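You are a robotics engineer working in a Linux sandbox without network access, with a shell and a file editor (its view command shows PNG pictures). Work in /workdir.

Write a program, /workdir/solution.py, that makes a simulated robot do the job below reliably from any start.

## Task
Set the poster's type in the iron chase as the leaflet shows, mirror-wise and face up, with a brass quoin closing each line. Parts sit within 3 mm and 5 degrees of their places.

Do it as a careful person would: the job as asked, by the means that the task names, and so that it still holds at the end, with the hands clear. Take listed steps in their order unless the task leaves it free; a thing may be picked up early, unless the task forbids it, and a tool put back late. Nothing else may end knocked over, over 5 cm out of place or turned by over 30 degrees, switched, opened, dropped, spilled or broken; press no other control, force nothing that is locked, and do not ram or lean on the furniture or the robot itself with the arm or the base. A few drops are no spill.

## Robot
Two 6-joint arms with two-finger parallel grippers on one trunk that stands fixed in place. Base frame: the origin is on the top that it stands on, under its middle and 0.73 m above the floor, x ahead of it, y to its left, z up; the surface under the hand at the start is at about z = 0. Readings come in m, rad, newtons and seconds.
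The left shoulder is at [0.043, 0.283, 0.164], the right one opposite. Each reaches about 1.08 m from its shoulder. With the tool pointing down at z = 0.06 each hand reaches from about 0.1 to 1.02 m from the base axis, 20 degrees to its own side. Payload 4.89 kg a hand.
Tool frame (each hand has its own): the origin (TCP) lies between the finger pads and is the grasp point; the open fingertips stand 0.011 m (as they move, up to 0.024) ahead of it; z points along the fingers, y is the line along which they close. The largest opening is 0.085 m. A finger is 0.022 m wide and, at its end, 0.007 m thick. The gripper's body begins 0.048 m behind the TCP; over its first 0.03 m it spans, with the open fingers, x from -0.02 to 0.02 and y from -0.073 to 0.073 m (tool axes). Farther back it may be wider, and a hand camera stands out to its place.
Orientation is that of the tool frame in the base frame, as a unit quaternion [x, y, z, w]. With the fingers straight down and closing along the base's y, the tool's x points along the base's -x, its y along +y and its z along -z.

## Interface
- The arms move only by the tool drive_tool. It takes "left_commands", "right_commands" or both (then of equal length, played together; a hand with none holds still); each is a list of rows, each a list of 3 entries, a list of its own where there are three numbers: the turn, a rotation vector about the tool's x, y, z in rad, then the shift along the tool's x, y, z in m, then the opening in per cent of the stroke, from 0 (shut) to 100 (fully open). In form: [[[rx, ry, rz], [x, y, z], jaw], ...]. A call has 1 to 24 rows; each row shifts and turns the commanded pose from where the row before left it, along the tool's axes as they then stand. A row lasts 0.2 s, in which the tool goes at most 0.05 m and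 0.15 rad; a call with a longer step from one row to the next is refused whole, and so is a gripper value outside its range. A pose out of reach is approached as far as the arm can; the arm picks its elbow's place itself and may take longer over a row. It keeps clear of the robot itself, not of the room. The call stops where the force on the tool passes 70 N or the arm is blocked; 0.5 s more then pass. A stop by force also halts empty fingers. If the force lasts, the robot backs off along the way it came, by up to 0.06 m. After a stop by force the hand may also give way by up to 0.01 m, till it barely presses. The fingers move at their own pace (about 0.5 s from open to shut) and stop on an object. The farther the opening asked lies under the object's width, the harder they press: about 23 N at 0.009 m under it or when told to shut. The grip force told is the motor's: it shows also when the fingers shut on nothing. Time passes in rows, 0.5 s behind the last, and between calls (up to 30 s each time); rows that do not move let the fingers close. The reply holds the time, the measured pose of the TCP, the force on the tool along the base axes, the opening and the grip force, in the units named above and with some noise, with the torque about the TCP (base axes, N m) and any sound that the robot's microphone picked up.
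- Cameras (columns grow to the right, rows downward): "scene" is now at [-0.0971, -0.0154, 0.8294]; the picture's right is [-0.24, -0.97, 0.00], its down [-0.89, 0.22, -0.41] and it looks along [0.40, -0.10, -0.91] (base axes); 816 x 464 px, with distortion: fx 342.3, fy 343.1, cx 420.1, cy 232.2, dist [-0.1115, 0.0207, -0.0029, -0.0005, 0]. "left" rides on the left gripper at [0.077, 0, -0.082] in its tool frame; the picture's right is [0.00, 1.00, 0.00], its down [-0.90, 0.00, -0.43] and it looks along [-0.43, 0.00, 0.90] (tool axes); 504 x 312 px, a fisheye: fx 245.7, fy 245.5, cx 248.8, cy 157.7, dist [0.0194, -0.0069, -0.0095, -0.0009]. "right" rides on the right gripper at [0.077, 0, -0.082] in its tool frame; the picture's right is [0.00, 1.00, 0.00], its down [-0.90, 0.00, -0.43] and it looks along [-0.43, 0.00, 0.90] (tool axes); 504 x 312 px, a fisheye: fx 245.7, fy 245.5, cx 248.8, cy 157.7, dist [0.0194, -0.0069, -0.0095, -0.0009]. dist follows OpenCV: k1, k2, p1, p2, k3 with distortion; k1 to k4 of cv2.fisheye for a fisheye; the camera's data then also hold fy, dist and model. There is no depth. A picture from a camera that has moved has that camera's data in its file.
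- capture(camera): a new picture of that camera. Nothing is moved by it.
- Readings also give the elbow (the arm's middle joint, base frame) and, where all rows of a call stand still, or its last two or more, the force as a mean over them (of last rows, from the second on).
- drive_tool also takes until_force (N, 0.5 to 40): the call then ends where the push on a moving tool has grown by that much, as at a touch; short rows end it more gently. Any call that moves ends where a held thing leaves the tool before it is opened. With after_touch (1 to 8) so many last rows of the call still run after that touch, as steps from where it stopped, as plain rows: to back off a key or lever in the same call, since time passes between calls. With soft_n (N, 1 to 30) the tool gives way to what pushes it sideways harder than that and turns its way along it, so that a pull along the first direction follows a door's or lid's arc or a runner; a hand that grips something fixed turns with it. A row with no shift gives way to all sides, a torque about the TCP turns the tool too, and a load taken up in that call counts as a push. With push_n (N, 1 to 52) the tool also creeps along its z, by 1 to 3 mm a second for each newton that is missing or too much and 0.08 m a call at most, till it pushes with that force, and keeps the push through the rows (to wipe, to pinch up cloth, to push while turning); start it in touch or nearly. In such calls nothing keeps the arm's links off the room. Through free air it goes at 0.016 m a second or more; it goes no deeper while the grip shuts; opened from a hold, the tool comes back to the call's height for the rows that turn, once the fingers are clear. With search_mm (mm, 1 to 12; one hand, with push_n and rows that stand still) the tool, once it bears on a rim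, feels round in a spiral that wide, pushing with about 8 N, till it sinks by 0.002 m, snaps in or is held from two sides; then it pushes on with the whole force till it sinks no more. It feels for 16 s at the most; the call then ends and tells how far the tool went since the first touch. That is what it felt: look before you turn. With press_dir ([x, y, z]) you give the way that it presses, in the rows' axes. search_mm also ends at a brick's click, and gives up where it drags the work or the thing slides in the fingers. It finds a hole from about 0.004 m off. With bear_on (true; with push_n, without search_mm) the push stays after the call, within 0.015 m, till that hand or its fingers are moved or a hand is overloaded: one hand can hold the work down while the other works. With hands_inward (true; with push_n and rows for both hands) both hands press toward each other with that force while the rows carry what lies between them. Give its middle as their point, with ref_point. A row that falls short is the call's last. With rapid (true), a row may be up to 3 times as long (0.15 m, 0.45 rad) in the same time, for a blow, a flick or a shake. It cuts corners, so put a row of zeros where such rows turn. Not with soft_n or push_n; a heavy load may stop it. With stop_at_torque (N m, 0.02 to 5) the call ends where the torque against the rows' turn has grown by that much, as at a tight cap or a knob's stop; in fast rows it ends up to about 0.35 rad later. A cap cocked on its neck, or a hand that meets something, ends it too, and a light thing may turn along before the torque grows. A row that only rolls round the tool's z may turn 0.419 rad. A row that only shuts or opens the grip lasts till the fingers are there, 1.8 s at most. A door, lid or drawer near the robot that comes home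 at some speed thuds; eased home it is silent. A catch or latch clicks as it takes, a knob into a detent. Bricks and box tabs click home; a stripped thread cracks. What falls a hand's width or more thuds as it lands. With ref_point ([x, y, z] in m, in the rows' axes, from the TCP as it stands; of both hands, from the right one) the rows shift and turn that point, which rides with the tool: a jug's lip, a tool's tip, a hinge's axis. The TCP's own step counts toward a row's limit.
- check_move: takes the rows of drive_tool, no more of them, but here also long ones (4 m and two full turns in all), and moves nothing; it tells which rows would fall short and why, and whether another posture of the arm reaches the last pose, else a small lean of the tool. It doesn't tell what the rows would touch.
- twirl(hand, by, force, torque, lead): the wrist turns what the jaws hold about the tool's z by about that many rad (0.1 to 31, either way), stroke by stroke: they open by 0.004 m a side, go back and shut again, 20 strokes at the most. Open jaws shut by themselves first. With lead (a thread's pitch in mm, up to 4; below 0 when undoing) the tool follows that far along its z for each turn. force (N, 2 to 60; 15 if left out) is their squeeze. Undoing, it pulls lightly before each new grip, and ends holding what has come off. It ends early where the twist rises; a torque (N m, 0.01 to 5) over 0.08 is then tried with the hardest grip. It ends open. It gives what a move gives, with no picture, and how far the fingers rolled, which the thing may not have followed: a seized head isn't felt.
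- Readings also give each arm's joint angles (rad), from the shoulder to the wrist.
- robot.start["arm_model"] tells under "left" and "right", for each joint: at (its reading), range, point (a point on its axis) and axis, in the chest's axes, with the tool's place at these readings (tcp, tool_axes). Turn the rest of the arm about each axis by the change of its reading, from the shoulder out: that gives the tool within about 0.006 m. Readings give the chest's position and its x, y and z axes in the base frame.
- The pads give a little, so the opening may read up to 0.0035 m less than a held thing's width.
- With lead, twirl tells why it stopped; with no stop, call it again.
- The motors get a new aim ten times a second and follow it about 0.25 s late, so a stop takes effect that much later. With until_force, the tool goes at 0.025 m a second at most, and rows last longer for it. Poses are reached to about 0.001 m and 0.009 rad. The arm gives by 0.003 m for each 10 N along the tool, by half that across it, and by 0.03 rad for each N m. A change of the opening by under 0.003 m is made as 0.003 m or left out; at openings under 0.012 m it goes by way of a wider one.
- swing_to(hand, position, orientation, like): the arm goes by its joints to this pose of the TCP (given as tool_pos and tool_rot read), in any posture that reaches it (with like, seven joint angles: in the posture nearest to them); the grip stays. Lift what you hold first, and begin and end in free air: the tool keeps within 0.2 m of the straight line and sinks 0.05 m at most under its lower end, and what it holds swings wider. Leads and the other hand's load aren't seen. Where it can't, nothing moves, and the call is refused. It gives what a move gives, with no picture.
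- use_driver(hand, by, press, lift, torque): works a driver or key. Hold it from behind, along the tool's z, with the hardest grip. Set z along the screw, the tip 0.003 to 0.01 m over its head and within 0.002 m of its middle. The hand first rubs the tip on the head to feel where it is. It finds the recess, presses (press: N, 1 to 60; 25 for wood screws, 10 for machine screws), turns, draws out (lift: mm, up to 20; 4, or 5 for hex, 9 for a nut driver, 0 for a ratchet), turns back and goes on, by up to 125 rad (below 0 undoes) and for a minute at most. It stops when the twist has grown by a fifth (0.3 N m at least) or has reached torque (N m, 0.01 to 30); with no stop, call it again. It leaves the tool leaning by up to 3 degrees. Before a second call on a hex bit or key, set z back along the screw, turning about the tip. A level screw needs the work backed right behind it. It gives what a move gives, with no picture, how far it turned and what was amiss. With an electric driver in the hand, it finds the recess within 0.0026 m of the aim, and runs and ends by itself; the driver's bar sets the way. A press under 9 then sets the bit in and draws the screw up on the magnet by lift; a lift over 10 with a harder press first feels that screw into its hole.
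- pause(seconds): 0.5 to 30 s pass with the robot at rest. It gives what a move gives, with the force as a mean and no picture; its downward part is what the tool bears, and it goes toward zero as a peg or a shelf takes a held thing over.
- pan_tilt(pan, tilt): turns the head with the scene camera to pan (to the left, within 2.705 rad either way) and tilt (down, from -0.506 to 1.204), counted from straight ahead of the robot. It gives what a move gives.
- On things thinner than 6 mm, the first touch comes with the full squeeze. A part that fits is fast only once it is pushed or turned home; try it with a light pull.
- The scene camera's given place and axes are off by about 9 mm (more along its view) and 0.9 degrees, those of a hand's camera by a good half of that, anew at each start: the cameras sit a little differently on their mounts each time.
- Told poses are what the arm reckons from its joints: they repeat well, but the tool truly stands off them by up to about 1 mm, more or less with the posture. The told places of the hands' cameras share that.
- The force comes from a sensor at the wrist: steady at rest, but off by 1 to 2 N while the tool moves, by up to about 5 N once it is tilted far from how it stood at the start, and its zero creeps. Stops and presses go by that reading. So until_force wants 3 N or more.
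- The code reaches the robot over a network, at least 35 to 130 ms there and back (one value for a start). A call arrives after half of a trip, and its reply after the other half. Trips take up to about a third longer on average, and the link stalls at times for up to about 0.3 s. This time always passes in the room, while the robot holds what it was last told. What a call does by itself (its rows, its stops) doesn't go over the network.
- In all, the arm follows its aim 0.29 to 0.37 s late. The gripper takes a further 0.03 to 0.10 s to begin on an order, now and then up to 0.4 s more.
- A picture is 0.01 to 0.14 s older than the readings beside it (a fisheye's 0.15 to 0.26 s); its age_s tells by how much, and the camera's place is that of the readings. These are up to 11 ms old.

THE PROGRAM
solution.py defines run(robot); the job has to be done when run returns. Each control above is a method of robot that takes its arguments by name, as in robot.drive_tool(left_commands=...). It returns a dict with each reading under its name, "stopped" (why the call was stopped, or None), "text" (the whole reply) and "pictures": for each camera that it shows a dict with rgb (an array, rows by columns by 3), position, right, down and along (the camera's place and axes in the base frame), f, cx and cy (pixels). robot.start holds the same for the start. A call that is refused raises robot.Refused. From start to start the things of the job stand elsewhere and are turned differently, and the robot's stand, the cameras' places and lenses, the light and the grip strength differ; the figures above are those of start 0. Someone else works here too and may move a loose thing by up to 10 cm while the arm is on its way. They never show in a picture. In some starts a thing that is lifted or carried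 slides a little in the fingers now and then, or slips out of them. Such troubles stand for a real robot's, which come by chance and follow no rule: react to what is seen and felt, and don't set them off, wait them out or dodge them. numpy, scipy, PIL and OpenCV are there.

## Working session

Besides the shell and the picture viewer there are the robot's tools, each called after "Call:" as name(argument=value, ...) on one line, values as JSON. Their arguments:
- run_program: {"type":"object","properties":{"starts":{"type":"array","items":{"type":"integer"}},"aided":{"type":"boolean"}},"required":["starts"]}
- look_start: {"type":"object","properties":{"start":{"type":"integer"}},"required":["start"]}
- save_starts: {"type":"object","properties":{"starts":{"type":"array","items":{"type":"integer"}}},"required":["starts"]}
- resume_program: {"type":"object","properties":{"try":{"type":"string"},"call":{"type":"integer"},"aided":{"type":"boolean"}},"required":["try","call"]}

Start 0 reads:
t: 0.0
left_tool_pos: [0.5127, 0.2279, 0.2773]
left_tool_rot: [0.0, 1.0, 0.001, 0.0]
left_wrist_force: [0.0, 0.0, 0.0]
left_ft_torque: [0.0, 0.0, 0.0]
left_grip_width: 0.0853
left_finger_force: 0.0
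left_joint angles: [0.126, -0.03, 0.0, 1.778, 1.751, 1.573, 0.126]
left_elbow: [0.0471, 0.4151, 0.5888]
right_tool_pos: [0.5383, -0.28, 0.2939]
right_tool_rot: [0.0, 1.0, 0.0, 0.0]
right_wrist_force: [0.0, 0.0, 0.0]
right_ft_torque: [0.0, 0.0, 0.0]
right_grip_width: 0.0853
right_finger_force: 0.0
right_joint angles: [0.012, -0.019, 0.0, 1.726, 1.705, 1.571, 0.012]
right_elbow: [0.0521, -0.413, 0.5888]
chest position: [0.0, 0.0001, 0.1639]
chest axes: [[1.0, 0.0, 0.0], [0.0, 1.0, 0.0], [0.0, 0.0, 1.0]]
head pan, tilt: [-0.239, 1.15]
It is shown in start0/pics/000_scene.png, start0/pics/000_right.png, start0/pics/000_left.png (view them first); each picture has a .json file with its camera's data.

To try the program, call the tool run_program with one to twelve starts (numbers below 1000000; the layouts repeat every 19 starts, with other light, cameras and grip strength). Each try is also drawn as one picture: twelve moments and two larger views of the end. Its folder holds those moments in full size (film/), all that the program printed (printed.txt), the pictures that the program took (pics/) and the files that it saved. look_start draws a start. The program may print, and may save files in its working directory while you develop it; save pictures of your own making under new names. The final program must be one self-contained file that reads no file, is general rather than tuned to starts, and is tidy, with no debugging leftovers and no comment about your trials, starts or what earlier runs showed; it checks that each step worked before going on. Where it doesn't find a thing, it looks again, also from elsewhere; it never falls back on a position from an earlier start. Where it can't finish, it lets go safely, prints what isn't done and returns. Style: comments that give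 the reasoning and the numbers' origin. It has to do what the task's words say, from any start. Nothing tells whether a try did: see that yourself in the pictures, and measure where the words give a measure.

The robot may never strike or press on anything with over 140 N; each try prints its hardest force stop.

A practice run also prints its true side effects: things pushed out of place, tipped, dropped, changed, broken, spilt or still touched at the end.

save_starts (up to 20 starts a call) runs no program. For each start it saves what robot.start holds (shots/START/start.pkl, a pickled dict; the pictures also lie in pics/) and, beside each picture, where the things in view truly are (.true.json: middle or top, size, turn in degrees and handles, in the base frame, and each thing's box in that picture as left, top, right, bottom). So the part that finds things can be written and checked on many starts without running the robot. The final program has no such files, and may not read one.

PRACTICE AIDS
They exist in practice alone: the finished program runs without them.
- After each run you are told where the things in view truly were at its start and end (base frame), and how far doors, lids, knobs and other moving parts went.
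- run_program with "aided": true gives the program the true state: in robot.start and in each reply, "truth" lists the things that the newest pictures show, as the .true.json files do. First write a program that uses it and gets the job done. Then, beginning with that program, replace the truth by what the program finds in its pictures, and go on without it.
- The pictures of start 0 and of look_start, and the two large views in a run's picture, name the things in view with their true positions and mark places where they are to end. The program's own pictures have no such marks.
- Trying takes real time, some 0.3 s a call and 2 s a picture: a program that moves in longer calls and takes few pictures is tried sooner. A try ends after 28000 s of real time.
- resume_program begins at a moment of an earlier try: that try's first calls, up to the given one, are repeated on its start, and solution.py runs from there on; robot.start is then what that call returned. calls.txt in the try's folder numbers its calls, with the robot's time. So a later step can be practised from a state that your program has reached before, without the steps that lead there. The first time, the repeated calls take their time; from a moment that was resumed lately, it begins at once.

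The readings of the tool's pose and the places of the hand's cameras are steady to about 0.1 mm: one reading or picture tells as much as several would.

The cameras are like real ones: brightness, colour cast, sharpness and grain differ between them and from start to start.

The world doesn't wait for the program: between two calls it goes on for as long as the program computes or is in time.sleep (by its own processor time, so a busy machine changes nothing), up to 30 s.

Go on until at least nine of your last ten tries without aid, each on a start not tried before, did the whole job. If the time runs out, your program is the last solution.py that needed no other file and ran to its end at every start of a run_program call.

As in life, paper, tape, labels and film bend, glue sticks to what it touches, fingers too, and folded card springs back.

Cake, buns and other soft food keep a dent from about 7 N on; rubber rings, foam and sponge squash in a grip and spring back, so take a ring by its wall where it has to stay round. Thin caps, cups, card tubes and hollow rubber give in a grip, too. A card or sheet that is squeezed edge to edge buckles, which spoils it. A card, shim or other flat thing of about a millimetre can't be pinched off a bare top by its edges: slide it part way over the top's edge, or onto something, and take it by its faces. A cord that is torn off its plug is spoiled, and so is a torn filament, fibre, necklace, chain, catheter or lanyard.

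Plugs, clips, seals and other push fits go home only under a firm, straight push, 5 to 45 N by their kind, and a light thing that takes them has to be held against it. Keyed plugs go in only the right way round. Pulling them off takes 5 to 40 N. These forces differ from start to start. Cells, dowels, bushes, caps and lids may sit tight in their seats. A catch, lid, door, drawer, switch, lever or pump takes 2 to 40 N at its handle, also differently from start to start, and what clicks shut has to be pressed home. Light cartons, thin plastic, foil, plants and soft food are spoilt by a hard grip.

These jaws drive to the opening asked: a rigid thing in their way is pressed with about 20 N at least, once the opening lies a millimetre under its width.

```bash
cd /workdir; ls -laR . | head -50; cat start0/pics/*.json; nproc; free -g; python3 -V; pip list 2>/dev/null
```

```text
.:
total 16
drwxr-xr-x  4 agent agent 4096 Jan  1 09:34 .
drwxr-xr-x 22 root  root  4096 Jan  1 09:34 ..
drwxr-xr-x  2 agent agent 4096 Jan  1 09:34 pics
drwxr-xr-x  3 agent agent 4096 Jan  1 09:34 start0

./pics:
total 8
drwxr-xr-x 2 agent agent 4096 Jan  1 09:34 .
drwxr-xr-x 4 agent agent 4096 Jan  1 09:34 ..

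./start0:
total 12
drwxr-xr-x 3 agent agent 4096 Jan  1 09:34 .
drwxr-xr-x 4 agent agent 4096 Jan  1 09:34 ..
drwxr-xr-x 2 agent agent 4096 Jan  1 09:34 pics

./start0/pics:
total 1036
drwxr-xr-x 2 agent agent   4096 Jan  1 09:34 .
drwxr-xr-x 3 agent agent   4096 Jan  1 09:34 ..
-rw-r--r-- 1 agent agent    273 Jan  1  1970 000_left.json
-rw-r--r-- 1 agent agent 225650 Jan  1  1970 000_left.png
-rw-r--r-- 1 agent agent    270 Jan  1  1970 000_right.json
-rw-r--r-- 1 agent agent 238288 Jan  1  1970 000_right.png
-rw-r--r-- 1 agent agent    280 Jan  1  1970 000_scene.json
-rw-r--r-- 1 agent agent 568625 Jan  1  1970 000_scene.png
{"position": [0.4357, 0.2275, 0.3576], "right": [-0.0009, 1.0, 0.0013], "down": [0.9026, 0.0002, 0.4304], "along": [0.4304, 0.0016, -0.9026], "f": 245.7, "cx": 248.8, "cy": 157.7, "fy": 245.5, "dist": [0.0194, -0.0069, -0.0095, -0.0009], "model": "fisheye", "age_s": 0.206}{"position": [0.461, -0.2796, 0.3748], "right": [-0.0009, 1.0, 0.0003], "down": [0.903, 0.0007, 0.4296], "along": [0.4296, 0.0006, -0.903], "f": 245.7, "cx": 248.8, "cy": 157.7, "fy": 245.5, "dist": [0.0194, -0.0069, -0.0095, -0.0009], "model": "fisheye", "age_s": 0.18}{"position": [-0.0971, -0.0154, 0.8294], "right": [-0.2376, -0.9714, 0.0], "down": [-0.8867, 0.2168, -0.4084], "along": [0.3967, -0.097, -0.9128], "f": 342.3, "cx": 420.1, "cy": 232.2, "fy": 343.1, "dist": [-0.1115, 0.0207, -0.0029, -0.0005, 0], "model": "radial", "age_s": 0.032}2
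               total        used        free      shared  buff/cache   available
Mem:               3           0           3           0           0           3
Swap:              0           0           0
Python 3.13.15
```

View /workdir/start0/pics/000_scene.png

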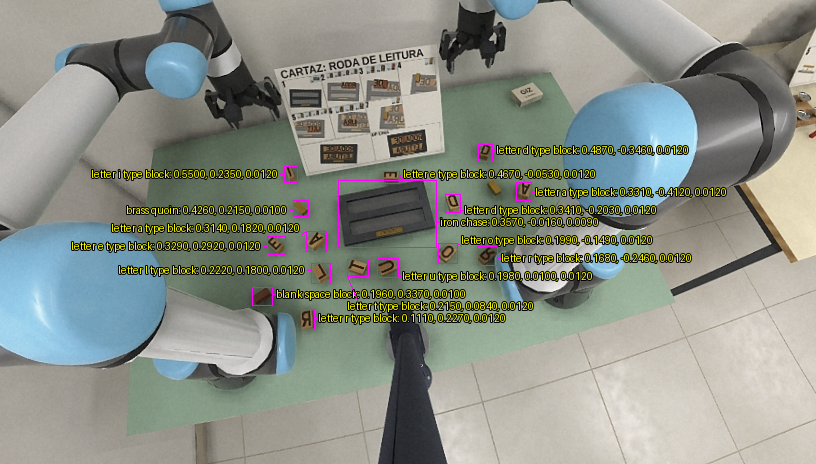

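View /workdir/start0/pics/000_right.png

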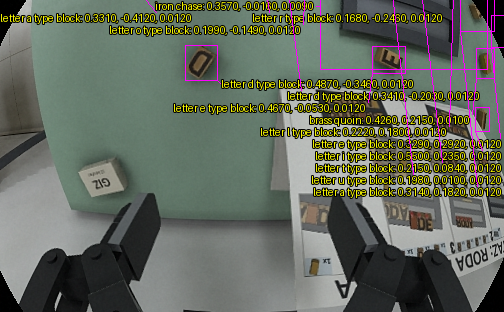

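View /workdir/start0/pics/000_left.png

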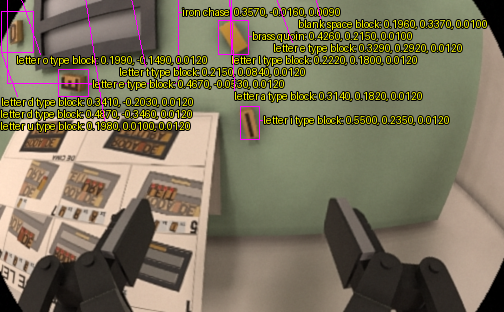

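Call:
save_starts(starts=[0,1,2,3,4,5,6,7,8,9,10,11,12,13,14,15,16,17,18])

```text
shots/0: start.pkl, pics/000_scene.true.json, pics/000_right.true.json, pics/000_left.true.json
shots/1: start.pkl, pics/000_scene.true.json, pics/000_right.true.json, pics/000_left.true.json
shots/2: start.pkl, pics/000_scene.true.json, pics/000_right.true.json, pics/000_left.true.json
shots/3: start.pkl, pics/000_scene.true.json, pics/000_right.true.json, pics/000_left.true.json
shots/4: start.pkl, pics/000_scene.true.json, pics/000_right.true.json, pics/000_left.true.json
shots/5: start.pkl, pics/000_scene.true.json, pics/000_right.true.json, pics/000_left.true.json
shots/6: start.pkl, pics/000_scene.true.json, pics/000_right.true.json, pics/000_left.true.json
shots/7: start.pkl, pics/000_scene.true.json, pics/000_right.true.json, pics/000_left.true.json
shots/8: start.pkl, pics/000_scene.true.json, pics/000_right.true.json, pics/000_left.true.json
shots/9: start.pkl, pics/000_scene.true.json, pics/000_right.true.json, pics/000_left.true.json
shots/10: start.pkl, pics/000_scene.true.json, pics/000_right.true.json, pics/000_left.true.json
shots/11: start.pkl, pics/000_scene.true.json, pics/000_right.true.json, pics/000_left.true.json
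shots/12: start.pkl, pics/000_scene.true.json, pics/000_right.true.json, pics/000_left.true.json
shots/13: start.pkl, pics/000_scene.true.json, pics/000_right.true.json, pics/000_left.true.json
shots/14: start.pkl, pics/000_scene.true.json, pics/000_right.true.json, pics/000_left.true.json
shots/15: start.pkl, pics/000_scene.true.json, pics/000_right.true.json, pics/000_left.true.json
shots/16: start.pkl, pics/000_scene.true.json, pics/000_right.true.json, pics/000_left.true.json
shots/17: start.pkl, pics/000_scene.true.json, pics/000_right.true.json, pics/000_left.true.json
shots/18: start.pkl, pics/000_scene.true.json, pics/000_right.true.json, pics/000_left.true.json
```

View /workdir/shots/0/pics/000_scene.png

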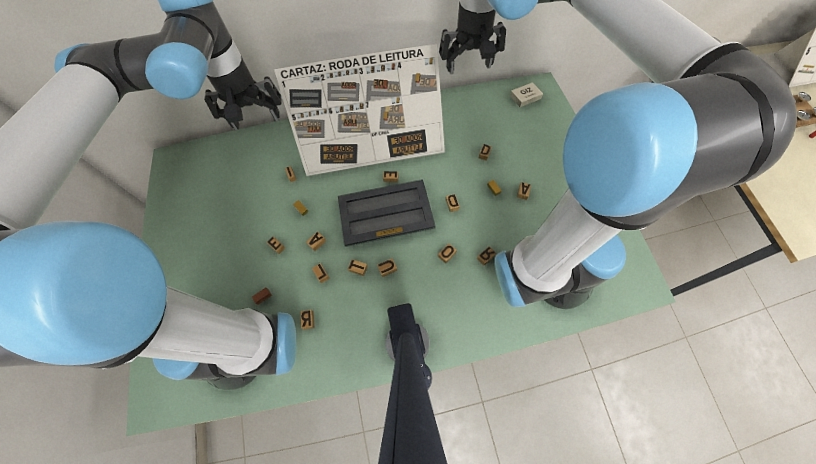

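```bash
cd /workdir; mkdir -p v; python3 -c "
import cv2, numpy as np, json
ims=[cv2.imread(f'shots/{i}/pics/000_scene.png') for i in range(19)]
print([im.shape for im in ims])
for k in range(0,19,6):
    sub=[cv2.resize(im,(816,464)) for im in ims[k:k+6]]
    while len(sub)<6: sub.append(np.zeros_like(sub[0]))
    cv2.imwrite(f'v/m{k}.png',np.vstack([np.hstack(sub[j:j+2]) for j in (0,2,4)]))
for i in range(19):
    t=json.load(open(f'shots/{i}/pics/000_scene.true.json'))['things']
    print(i,[(x['centre'],x['size'],x['yaw']) for x in t if 'chase' in x['name']], ''.join(x['name'].split()[1] if 'letter' in x['name'] else '['+x['name']+']' for x in t if 'chase' not in x['name']))
"
```

```text
[(464, 816, 3), (464, 816, 3), (464, 816, 3), (464, 816, 3), (464, 816, 3), (464, 816, 3), (464, 816, 3), (464, 816, 3), (464, 816, 3), (464, 816, 3), (464, 816, 3), (464, 816, 3), (464, 816, 3), (464, 816, 3), (464, 816, 3), (464, 816, 3), (464, 816, 3), (464, 816, 3), (464, 816, 3)]
0 [([0.357, -0.016, 0.009], [0.246, 0.152, 0.018], -91.0)] roda[blank space block]de[brass quoin]leitura
1 [([0.309, 0.083, 0.009], [0.246, 0.152, 0.018], -92.0)] roda[blank space block]de[brass quoin]leitura
2 [([0.27, 0.047, 0.009], [0.246, 0.152, 0.018], 167.0)] roda[blank space block]de[brass quoin]leitura
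3 [([0.298, -0.015, 0.009], [0.246, 0.152, 0.018], 179.0)] roda[blank space block]de[brass quoin]leitura
4 [([0.305, -0.05, 0.009], [0.246, 0.152, 0.018], -90.0)] roda[blank space block]de[brass quoin]leitura
5 [([0.301, -0.029, 0.009], [0.246, 0.152, 0.018], -87.0)] roda[blank space block]de[brass quoin]leitura
6 [([0.349, -0.04, 0.009], [0.246, 0.152, 0.018], -94.0)] roda[blank space block]de[brass quoin]leitura
7 [([0.37, -0.019, 0.009], [0.246, 0.152, 0.018], -89.0)] roda[blank space block]de[brass quoin]leitura
8 [([0.355, -0.1, 0.009], [0.246, 0.152, 0.018], -90.0)] roda[blank space block]de[brass quoin]leitura
9 [([0.362, 0.002, 0.009], [0.246, 0.152, 0.018], -92.0)] roda[blank space block]de[brass quoin]leitura
10 [([0.351, 0.013, 0.009], [0.246, 0.152, 0.018], -95.0)] roda[blank space block]de[brass quoin]leitura
11 [([0.305, -0.05, 0.009], [0.246, 0.152, 0.018], -90.0)] roda[blank space block]de[brass quoin]leitura
12 [([0.274, 0.095, 0.009], [0.246, 0.152, 0.018], 7.0)] roda[blank space block]de[brass quoin]leitura
13 [([0.354, 0.023, 0.009], [0.246, 0.152, 0.018], -89.0)] roda[blank space block]de[brass quoin]leitura
14 [([0.197, -0.005, 0.009], [0.246, 0.152, 0.018], 1.0)] roda[blank space block]de[brass quoin]leitura
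15 [([0.327, -0.121, 0.009], [0.246, 0.152, 0.018], 5.0)] roda[blank space block]de[brass quoin]leitura
16 [([0.325, 0.174, 0.009], [0.246, 0.152, 0.018], -1.0)] roda[blank space block]de[brass quoin]leitura
17 [([0.205, -0.031, 0.009], [0.246, 0.152, 0.018], -9.0)] roda[blank space block]de[brass quoin]leitur[brass quoin]
18 [([0.355, 0.027, 0.009], [0.246, 0.152, 0.018], -85.0)] roda[blank space block]de[brass quoin]leitura
```

View /workdir/v/m0.png

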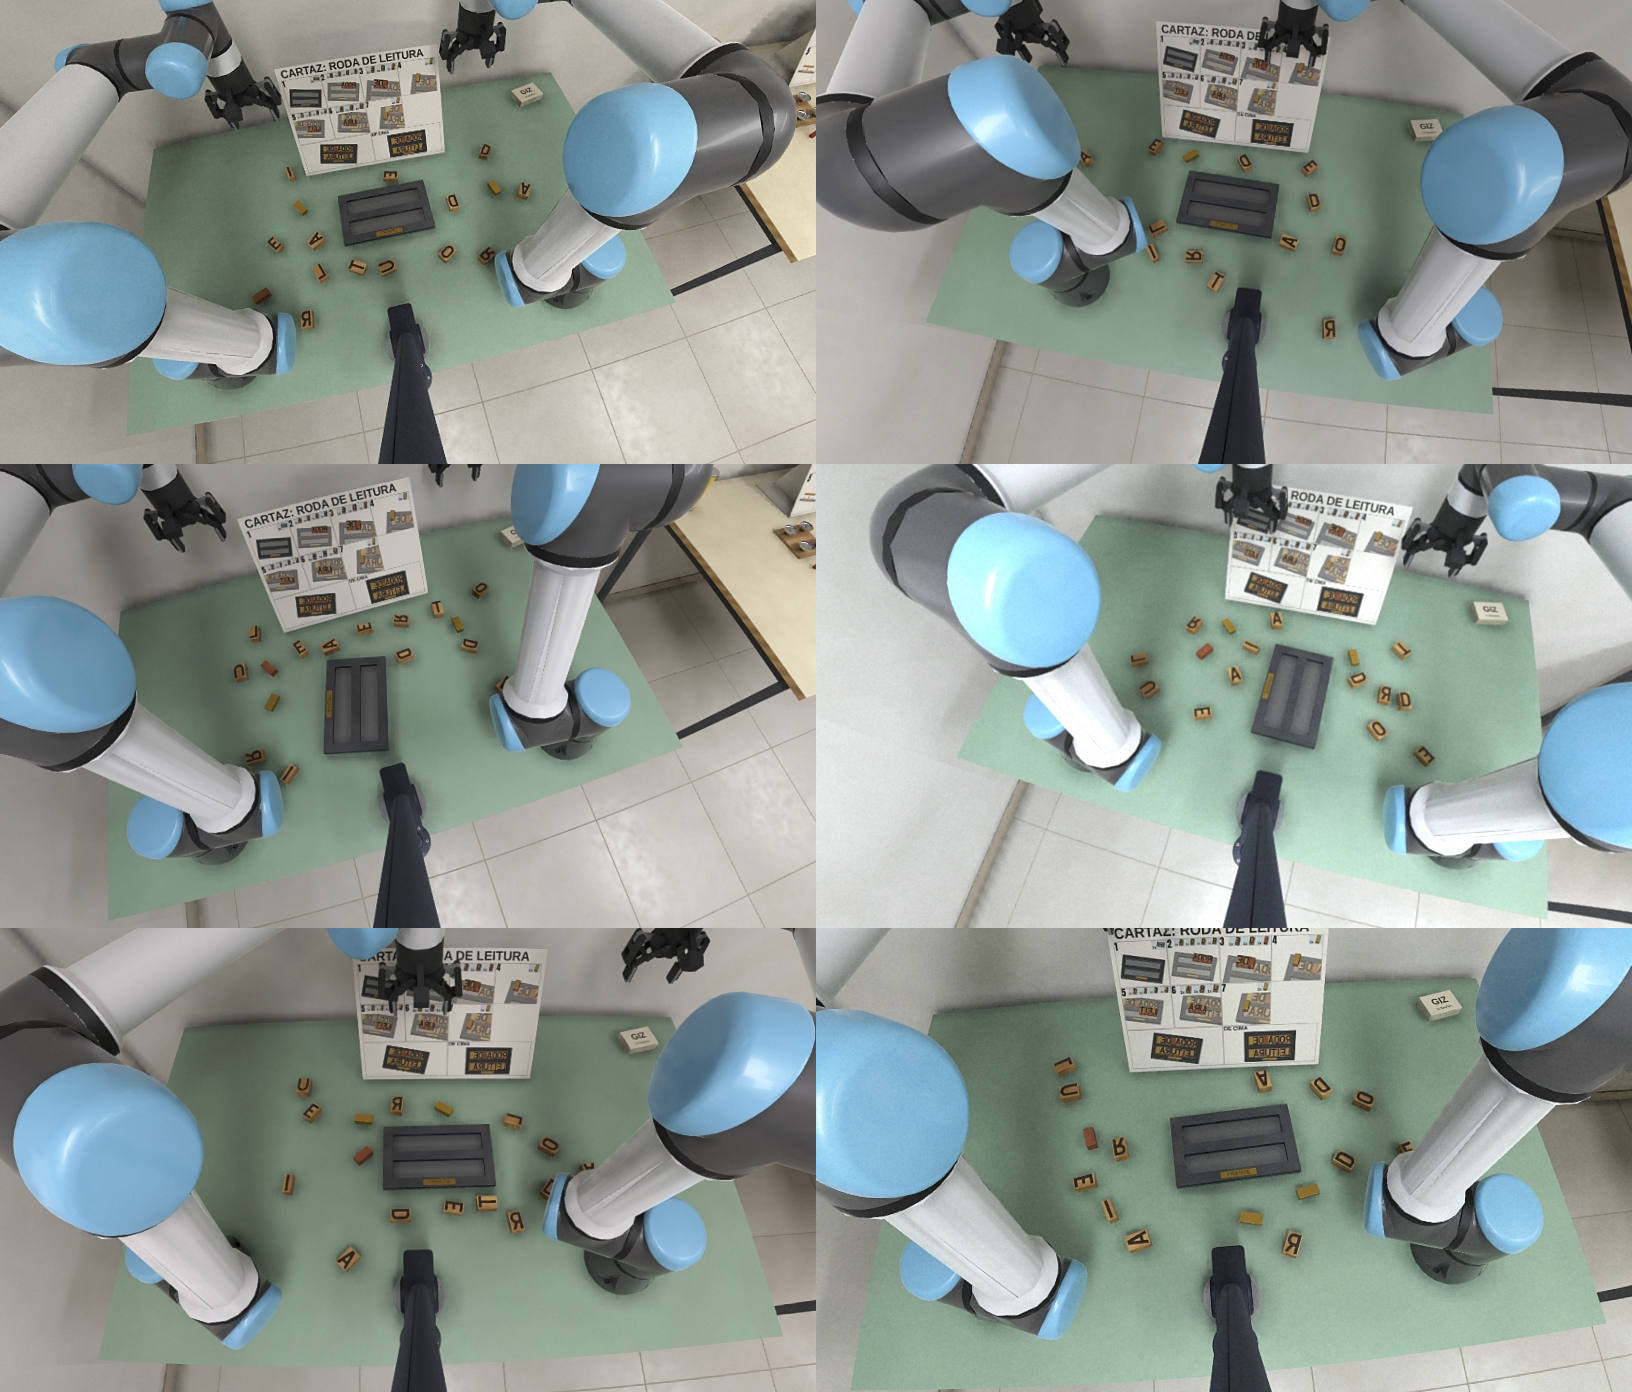

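View /workdir/v/m6.png

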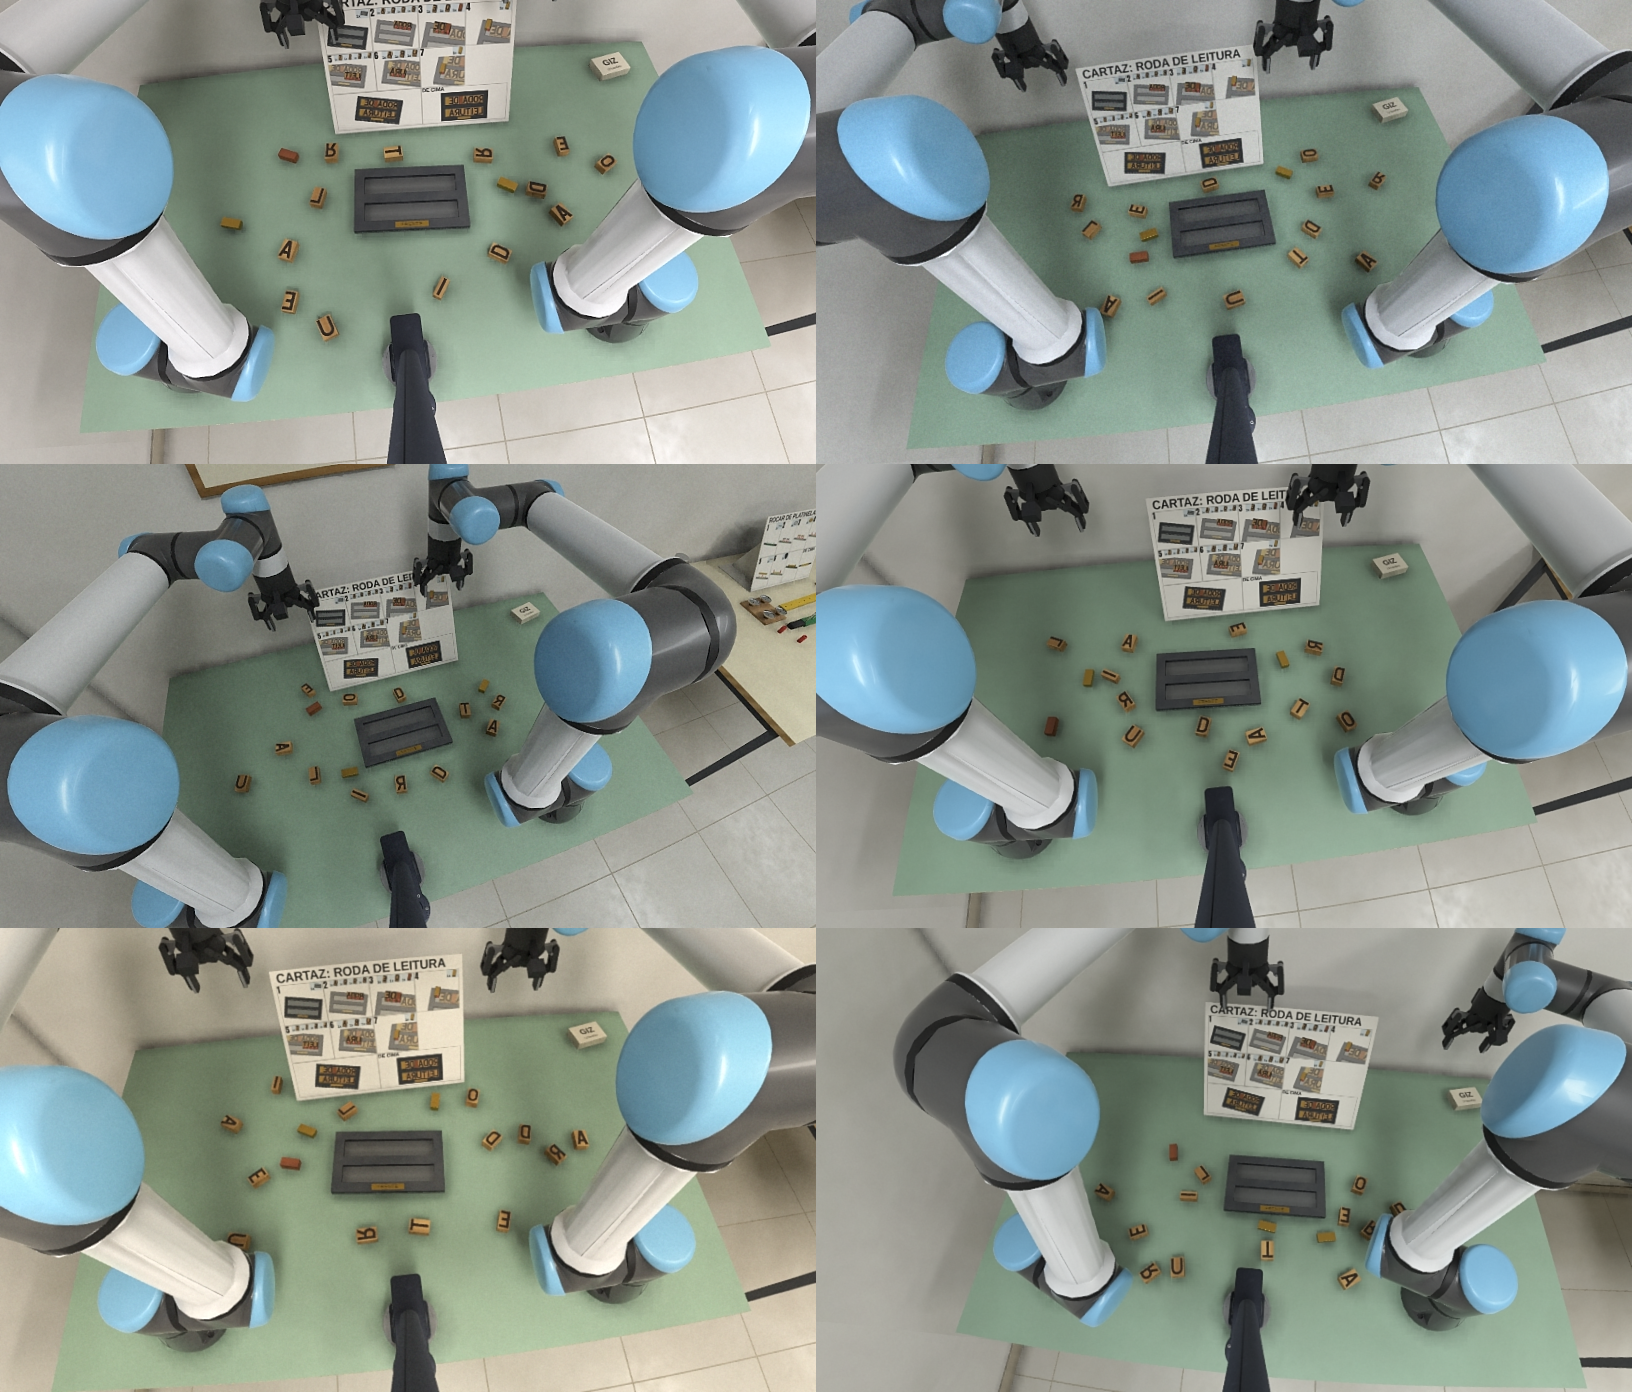

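View /workdir/v/m12.png

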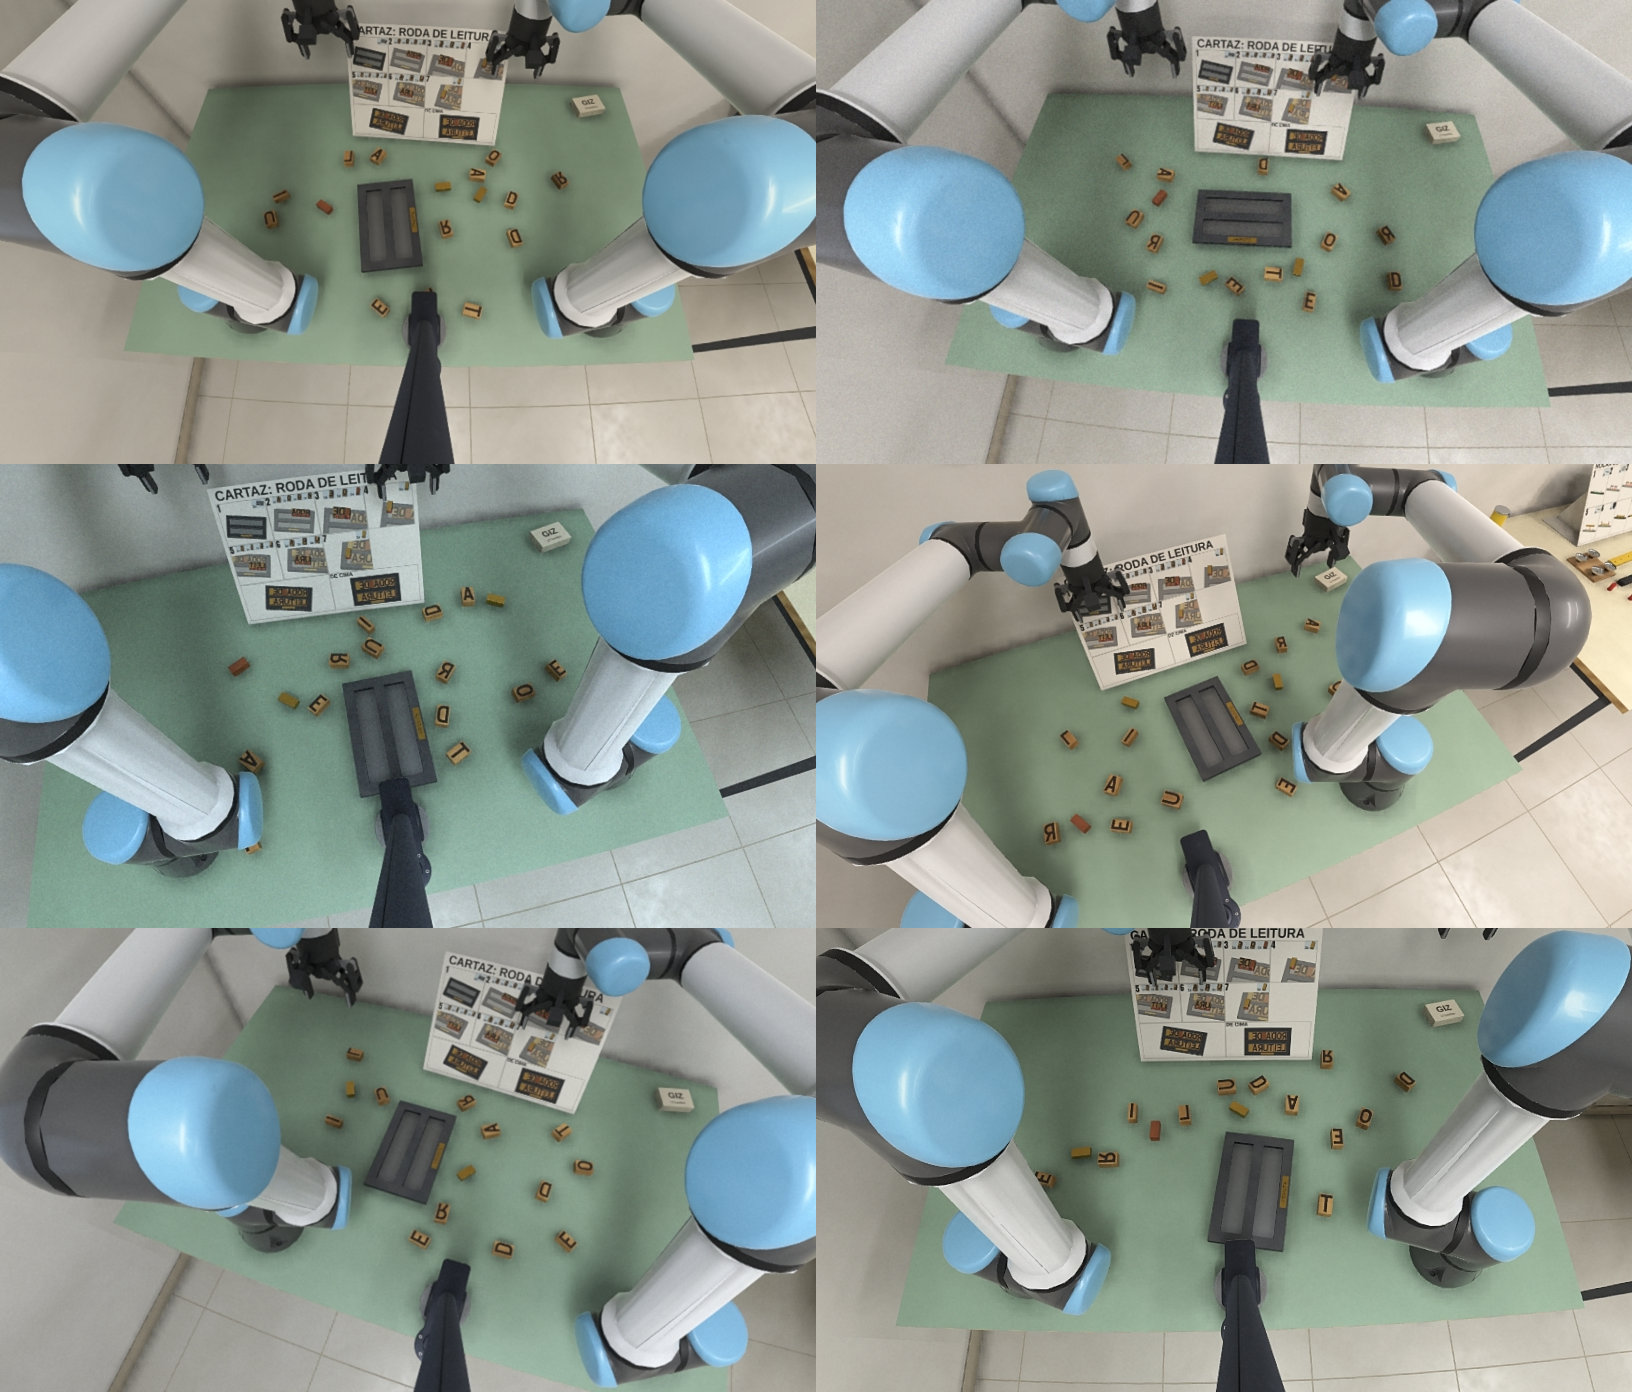

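Call:
look_start(start=5)

```text
t: 0.0
left_tool_pos: [0.5516, 0.1047, 0.3377]
left_tool_rot: [-0.002, 1.0, 0.0, -0.001]
left_wrist_force: [0.0, 0.0, 0.0]
left_ft_torque: [0.0, 0.0, 0.0]
left_grip_width: 0.0852
left_finger_force: 0.0
left_joint angles: [0.339, 0.182, 0.0, 1.395, 1.574, 1.571, 0.342]
left_elbow: [0.1297, 0.388, 0.582]
right_tool_pos: [0.604, -0.4428, 0.3421]
right_tool_rot: [0.0, 1.0, 0.0, 0.0]
right_wrist_force: [0.0, 0.0, 0.0]
right_ft_torque: [0.0, 0.0, 0.0]
right_grip_width: 0.0852
right_finger_force: 0.0
right_joint angles: [-0.29, 0.084, 0.0, 1.496, 1.58, 1.571, -0.29]
right_elbow: [0.0958, -0.4241, 0.588]
chest position: [0.0001, -0.0001, 0.1641]
chest axes: [[1.0, 0.0, 0.0], [0.0, 1.0, 0.0], [0.0, 0.0, 1.0]]
head pan, tilt: [-0.073, 1.15]
pictures: runs/002_start5/pics/000_scene.png, runs/002_start5/pics/000_right.png, runs/002_start5/pics/000_left.png
```

```bash
cd /workdir; cat shots/5/pics/000_left.true.json; echo; python3 -c "
import json
for i in range(19):
    t={}
    for c in ('scene','left','right'):
        for x in json.load(open(f'shots/{i}/pics/000_{c}.true.json'))['things']:
            t[(x['name'],tuple(x['centre']))]=x
    print(i,len(t),' '.join('%s(%.2f,%.2f,%d)'%(x['name'].split()[1],x['centre'][0],x['centre'][1],x['yaw'])+('T%d'%x['tilt'] if x['tilt'] else '') for x in t.values()))
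"
```

```text
{"time_s": 0.0, "things": [{"name": "iron chase", "centre": [0.301, -0.029, 0.009], "size": [0.246, 0.152, 0.018], "yaw": -87.0, "tilt": 0, "foot_top_z": [0.0, 0.018], "box": [73, -91, 247, 22]}, {"name": "letter r type block", "centre": [0.088, -0.12, 0.012], "size": [0.027, 0.042, 0.023], "yaw": -113.0, "tilt": 0, "foot_top_z": [0.0, 0.023]}, {"name": "letter o type block", "centre": [0.382, -0.314, 0.012], "size": [0.028, 0.042, 0.023], "yaw": 147.0, "tilt": 0, "foot_top_z": [0.0, 0.023], "box": [31, 13, 59, 47]}, {"name": "letter d type block", "centre": [0.246, -0.246, 0.012], "size": [0.026, 0.042, 0.023], "yaw": 142.0, "tilt": 0, "foot_top_z": [0.0, 0.023], "box": [50, -58, 90, -18]}, {"name": "letter a type block", "centre": [0.447, -0.104, 0.012], "size": [0.029, 0.042, 0.023], "yaw": 99.0, "tilt": 0, "foot_top_z": [0.0, 0.023], "box": [113, 26, 144, 56]}, {"name": "blank space block", "centre": [0.34, 0.264, 0.01], "size": [0.02, 0.042, 0.019], "yaw": -77.0, "tilt": 0, "foot_top_z": [0.0, 0.019], "box": [335, -37, 358, -7]}, {"name": "letter d type block", "centre": [0.42, -0.226, 0.012], "size": [0.026, 0.042, 0.023], "yaw": -60.0, "tilt": 0, "foot_top_z": [0.0, 0.023], "box": [59, 20, 91, 56]}, {"name": "letter e type block", "centre": [0.252, -0.38, 0.012], "size": [0.024, 0.042, 0.023], "yaw": 108.0, "tilt": 0, "foot_top_z": [0.0, 0.023], "box": [11, -35, 48, 8]}, {"name": "brass quoin", "centre": [0.144, -0.049, 0.01], "size": [0.02, 0.042, 0.02], "yaw": 167.0, "tilt": 0, "foot_top_z": [0.0, 0.02], "box": [145, -112, 179, -96]}, {"name": "letter l type block", "centre": [0.525, 0.332, 0.012], "size": [0.025, 0.042, 0.023], "yaw": 24.0, "tilt": 0, "foot_top_z": [0.0, 0.023], "box": [363, 72, 391, 99]}, {"name": "letter e type block", "centre":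 [0.242, 0.27, 0.012], "size": [0.024, 0.042, 0.023], "yaw": 12.0, "tilt": 0, "foot_top_z": [0.0, 0.023], "box": [329, -81, 367, -55]}, {"name": "letter i type block", "centre": [0.181, 0.219, 0.012], "size": [0.018, 0.042, 0.023], "yaw": 111.0, "tilt": 0, "foot_top_z": [0.0, 0.023], "box": [302, -111, 330, -85]}, {"name": "letter t type block", "centre": [0.156, -0.332, 0.012], "size": [0.028, 0.042, 0.023], "yaw": 14.0, "tilt": 0, "foot_top_z": [0.0, 0.023], "box": [27, -73, 69, -35]}, {"name": "letter u type block", "centre": [0.455, 0.314, 0.012], "size": [0.03, 0.042, 0.023], "yaw": -172.0, "tilt": 0, "foot_top_z": [0.0, 0.023], "box": [357, 32, 388, 58]}, {"name": "letter r type block", "centre": [0.31, 0.201, 0.012], "size": [0.027, 0.042, 0.023], "yaw": 99.0, "tilt": 0, "foot_top_z": [0.0, 0.023], "box": [297, -58, 323, -28]}, {"name": "letter a type block", "centre": [0.118, 0.164, 0.012], "size": [0.029, 0.042, 0.023], "yaw": 16.0, "tilt": 0, "foot_top_z": [0.0, 0.023], "box": [273, -118, 288, -114]}]}
0 16 chase(0.36,-0.02,-91) r(0.17,-0.25,27) o(0.20,-0.15,-146) d(0.49,-0.35,54) a(0.33,-0.41,59) space(0.20,0.34,-155) d(0.34,-0.20,-88) e(0.47,-0.05,-15) quoin(0.43,0.21,121) l(0.22,0.18,-69) e(0.33,0.29,128) i(0.55,0.23,103) t(0.21,0.08,-31) u(0.20,0.01,12) r(0.11,0.23,-93) a(0.31,0.18,35)
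1 16 chase(0.31,0.08,-92) r(0.03,-0.20,-83) o(0.23,-0.21,79) d(0.34,-0.14,107) a(0.22,-0.08,-16) space(0.24,0.41,-42) d(0.44,0.06,-56) e(0.45,-0.12,49) quoin(0.23,0.35,-25) l(0.21,0.25,-143) e(0.45,0.32,70) i(0.15,0.25,126) t(0.10,0.08,-111) u(0.29,0.52,103) r(0.15,0.14,-173) a(0.39,0.51,-38)
2 16 chase(0.27,0.05,167) r(0.47,-0.12,159) o(0.51,-0.37,27) d(0.36,-0.10,7) a(0.21,-0.32,26) space(0.43,0.25,126) d(0.34,-0.28,-32) e(0.47,-0.02,-179) quoin(0.33,0.25,-126) l(0.55,0.28,-94) e(0.46,0.16,111) i(0.14,0.23,44) t(0.48,-0.23,-96) u(0.44,0.32,92) r(0.20,0.31,-178) a(0.45,0.08,9)
3 16 chase(0.30,-0.01,179) r(0.35,-0.23,-90) o(0.26,-0.23,137) d(0.37,-0.16,36) a(0.50,0.07,-71) space(0.36,0.23,59) d(0.35,-0.28,103) e(0.22,-0.34,-37) quoin(0.45,0.19,-44) l(0.29,0.39,-150) e(0.19,0.19,23) i(0.40,0.12,167) t(0.49,-0.27,139) u(0.22,0.33,54) r(0.43,0.28,73) a(0.31,0.14,-60)
4 16 chase(0.30,-0.05,-90) r(0.15,-0.21,-82) o(0.32,-0.31,145) d(0.17,0.04,0) a(0.25,-0.39,94) space(0.31,0.12,-137) d(0.22,-0.29,50) e(0.18,-0.08,-10) quoin(0.41,0.12,-6) l(0.39,-0.23,-20) e(0.43,0.24,54) i(0.24,0.28,88) t(0.19,-0.15,-1) u(0.50,0.27,-93) r(0.44,0.04,-96) a(0.08,0.14,-133)
5 16 chase(0.30,-0.03,-87) r(0.09,-0.12,-113) o(0.38,-0.31,147) d(0.25,-0.25,142) a(0.45,-0.10,99) space(0.34,0.26,-77) d(0.42,-0.23,-60) e(0.25,-0.38,108) quoin(0.14,-0.05,167) l(0.53,0.33,24) e(0.24,0.27,12) i(0.18,0.22,111) t(0.16,-0.33,14) u(0.46,0.31,-172) r(0.31,0.20,99) a(0.12,0.16,16)
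6 16 chase(0.35,-0.04,-94) r(0.44,-0.22,170) o(0.39,-0.50,31) d(0.34,-0.32,-20) a(0.27,-0.36,-61) space(0.49,0.23,-26) d(0.20,-0.21,147) e(0.45,-0.41,-89) quoin(0.33,0.35,164) l(0.37,0.16,-108) e(0.14,0.23,-104) i(0.14,-0.08,-123) t(0.47,-0.01,-179) u(0.09,0.15,-69) r(0.49,0.13,85) a(0.26,0.23,-112)
7 16 chase(0.37,-0.02,-89) r(0.44,-0.44,43) o(0.55,-0.28,-178) d(0.49,-0.00,-166) a(0.22,-0.35,-55) space(0.30,0.18,1) d(0.32,-0.24,-44) e(0.43,-0.29,180) quoin(0.36,0.16,14) l(0.40,0.30,51) e(0.43,0.18,160) i(0.20,0.14,30) t(0.25,-0.19,124) u(0.17,-0.03,-167) r(0.48,0.34,-102) a(0.19,0.25,62)
8 16 chase(0.35,-0.10,-90) r(0.36,-0.40,-143) o(0.51,0.02,166) d(0.48,-0.12,98) a(0.29,-0.35,-129) space(0.51,0.13,24) d(0.20,-0.16,128) e(0.17,-0.43,33) quoin(0.28,0.07,176) l(0.30,0.16,-93) e(0.58,0.14,-60) i(0.21,0.05,-40) t(0.36,-0.29,-104) u(0.33,0.35,-106) r(0.21,-0.05,-100) a(0.40,0.23,175)
9 16 chase(0.36,0.00,-92) r(0.42,-0.27,-22) o(0.21,-0.31,111) d(0.24,0.02,70) a(0.20,-0.10,11) space(0.28,0.37,-98) d(0.34,-0.32,-114) e(0.50,-0.09,14) quoin(0.39,0.29,84) l(0.51,0.38,-26) e(0.15,-0.03,-116) i(0.39,0.24,-31) t(0.26,-0.21,-131) u(0.23,0.18,-127) r(0.32,0.20,-59) a(0.49,0.19,-106)
10 16 chase(0.35,0.01,-95) r(0.33,-0.37,-58) o(0.51,-0.20,-108) d(0.39,-0.31,-107) a(0.36,-0.44,-95) space(0.37,0.23,166) d(0.38,-0.23,-138) e(0.18,-0.22,-110) quoin(0.45,0.20,151) l(0.50,0.10,-143) e(0.34,0.30,35) i(0.60,0.28,83) t(0.19,-0.04,-13) u(0.20,0.34,168) r(0.18,0.07,-178) a(0.49,0.38,150)
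11 16 chase(0.30,-0.05,-90) r(0.21,-0.28,50) o(0.32,-0.26,69) d(0.26,-0.36,118) a(0.09,-0.23,-147) space(0.38,0.22,-80) d(0.24,-0.43,-108) e(0.23,-0.22,-99) quoin(0.20,-0.03,-10) l(0.32,0.14,-49) e(0.15,0.27,-155) i(0.26,0.16,3) t(0.14,-0.04,93) u(0.08,0.16,-79) r(0.06,0.22,44) a(0.25,0.38,156)
12 16 chase(0.27,0.10,7) r(0.41,-0.37,117) o(0.48,-0.19,53) d(0.34,-0.23,68) a(0.42,-0.14,170) space(0.32,0.27,145) d(0.23,-0.23,-74) e(0.09,-0.00,-155) quoin(0.38,-0.05,-173) l(0.48,0.22,-88) e(0.06,0.10,142) i(0.35,0.40,-150) t(0.05,-0.11,165) u(0.28,0.41,111) r(0.26,-0.05,104) a(0.48,0.14,-122)
13 16 chase(0.35,0.02,-89) r(0.33,-0.34,-60) o(0.30,-0.20,-115) d(0.52,-0.02,-92) a(0.45,-0.23,134) space(0.40,0.25,63) d(0.21,-0.35,92) e(0.14,-0.14,80) quoin(0.19,0.10,32) l(0.51,0.37,-43) e(0.17,0.03,-39) i(0.15,0.21,-16) t(0.21,-0.06,177) u(0.33,0.30,67) r(0.27,0.24,-106) a(0.47,0.24,169)
14 16 chase(0.20,-0.01,1) r(0.30,-0.15,-130) o(0.22,-0.30,9) d(0.21,-0.12,-109) a(0.49,-0.25,-98) space(0.41,0.30,29) d(0.46,-0.16,-172) e(0.26,-0.39,114) quoin(0.30,0.19,-39) l(0.03,0.29,107) e(0.28,0.13,39) i(0.46,0.00,124) t(0.12,-0.14,-154) u(0.40,-0.01,136) r(0.38,0.07,-12) a(0.19,0.28,133)
15 16 chase(0.33,-0.12,5) r(0.50,-0.39,-102) o(0.31,-0.47,15) d(0.23,-0.26,-63) a(0.53,-0.51,136) space(0.20,0.23,123) d(0.46,-0.28,-174) e(0.12,-0.23,-54) quoin(0.46,0.05,-41) l(0.41,0.22,115) e(0.16,0.14,154) i(0.37,0.07,42) t(0.32,-0.25,-43) u(0.18,0.02,-35) r(0.20,0.29,-92) a(0.26,0.14,-124)
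16 16 chase(0.33,0.17,-1) r(0.19,0.06,92) o(0.40,-0.23,8) d(0.31,-0.15,-97) a(0.43,0.00,32) space(0.21,0.48,-145) d(0.15,-0.09,-179) e(0.21,-0.22,149) quoin(0.45,0.39,-66) l(0.56,0.42,180) e(0.12,0.09,169) i(0.34,0.39,-4) t(0.48,-0.17,52) u(0.45,0.30,127) r(0.50,0.08,-130) a(0.17,0.34,174)
17 16 chase(0.20,-0.03,-9) r(0.54,-0.23,83) o(0.37,-0.29,-114) d(0.47,-0.41,-51) a(0.41,-0.13,82) space(0.35,0.18,-92) d(0.46,-0.06,34) e(0.32,-0.22,-93) quoin(0.30,0.34,-174) l(0.39,0.12,-84) e(0.24,0.42,165) i(0.40,0.24,91) t(0.17,-0.18,-101) u(0.46,0.02,5) r(0.28,0.28,-179) quoin(0.40,-0.01,145)
18 16 chase(0.35,0.03,-85) r(0.20,0.04,53) o(0.19,-0.22,159) d(0.38,-0.33,-55) a(0.40,-0.19,66) space(0.37,0.35,-167) d(0.28,-0.16,-171) e(0.08,-0.03,43) quoin(0.08,0.20,-91) l(0.60,0.36,-155) e(0.51,0.13,55) i(0.11,0.16,-57) t(0.51,0.02,-85) u(0.44,0.34,86) r(0.27,0.34,52) a(0.30,0.46,51)
```

View /workdir/runs/002_start5/pics/000_scene.png

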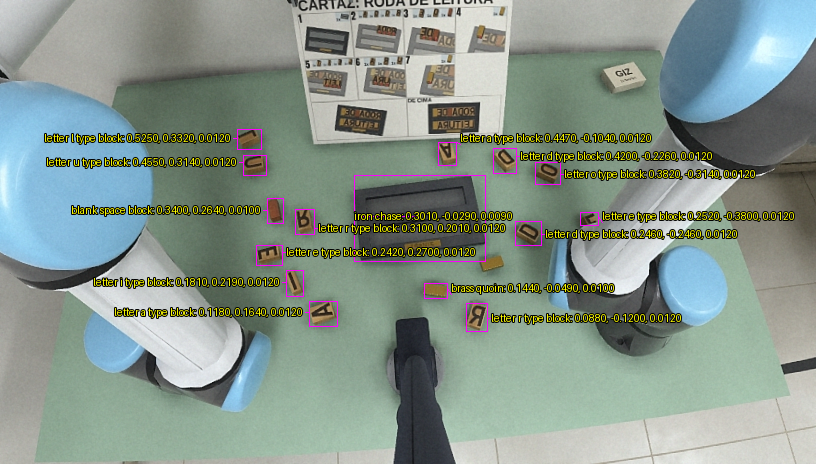

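```bash
cd /workdir; mkdir -p dev; cat > dev/base.py <<'EOF'
import numpy as np, cv2, time, pickle
from scipy.spatial.transform import Rotation as Rot

def down(yaw, pitch=0.0):
    R0 = np.array([[-1.,0,0],[0,1,0],[0,0,-1]])
    return Rot.from_euler('z', yaw).as_matrix() @ Rot.from_euler('y', -pitch).as_matrix() @ R0

class Bot:
    def __init__(s, robot):
        s.r = robot; s.last = robot.start; s.jaw = {'left':100,'right':100}
    def pose(s, h):
        return np.array(s.last[h+'_tool_pos']), Rot.from_quat(s.last[h+'_tool_rot']).as_matrix()
    def rows(s, h, p1, R1, jaw, step=0.045, ang=0.14):
        p0, R0 = s.pose(h); p1=np.array(p1,float)
        rv = Rot.from_matrix(R0.T @ R1).as_rotvec()
        n = max(1, int(np.ceil(max(np.linalg.norm(p1-p0)/step, np.linalg.norm(rv)/ang))))
        out=[]; R=R0
        for i in range(n):
            out.append([list(map(float,rv/n)), list(map(float,R.T@((p1-p0)/n))), float(jaw)])
            R = R @ Rot.from_rotvec(rv/n).as_matrix()
        return out
    def go(s, h, p1, R1, jaw=None, step=0.045, **kw):
        if jaw is not None: s.jaw[h]=jaw
        rows = s.rows(h,p1,R1,s.jaw[h],step)
        for i in range(0,len(rows),24):
            t=time.time()
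            s.last = s.r.drive_tool(**{h+'_commands':rows[i:i+24]}, **kw)
        p,R=s.pose(h)
        print('go',h,np.round(p1,4),'err',np.round((p-p1)*1000,1),np.round(Rot.from_matrix(R@R1.T).as_rotvec(),4),s.last['stopped'],'t',s.last['t'], list(s.last.get('pictures',{}).keys()))
        return s.last
EOF
cat dev/base.py > solution.py; cat >> solution.py <<'EOF'
def run(robot):
    b=Bot(robot)
    print(robot.start.keys())
    r=b.go('left',[0.40,0.10,0.28],down(0,0.5))
    print(r['text']); print(r.keys())
    r=robot.capture(camera='left'); print(r['text']); print(r.keys())
    for p in ([0.50,0.08,0.20],[0.50,-0.06,0.20],[0.52,-0.20,0.20],[0.50,-0.15,0.12],[0.5,0.02,0.12]):
        b.go('left',p,down(0,0.55)); robot.capture(camera='left')
        if p[1]==0.08: b.go('right',[0.45,-0.5,0.3],down(0))
    b.go('left',[0.38,-0.016,0.15],down(0,0.0)); robot.capture(camera='left')
    b.go('left',[0.38,-0.016,0.10],down(0,-0.3)); robot.capture(camera='left')
    b.go('left',[0.357,-0.016,0.06],down(0,0.0)); robot.capture(camera='left')
    b.go('left',[0.357,-0.016,0.06],down(np.pi/2,0.0)); robot.capture(camera='left')
    robot.capture(camera='scene')
EOF
```

```text
(no output)
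```

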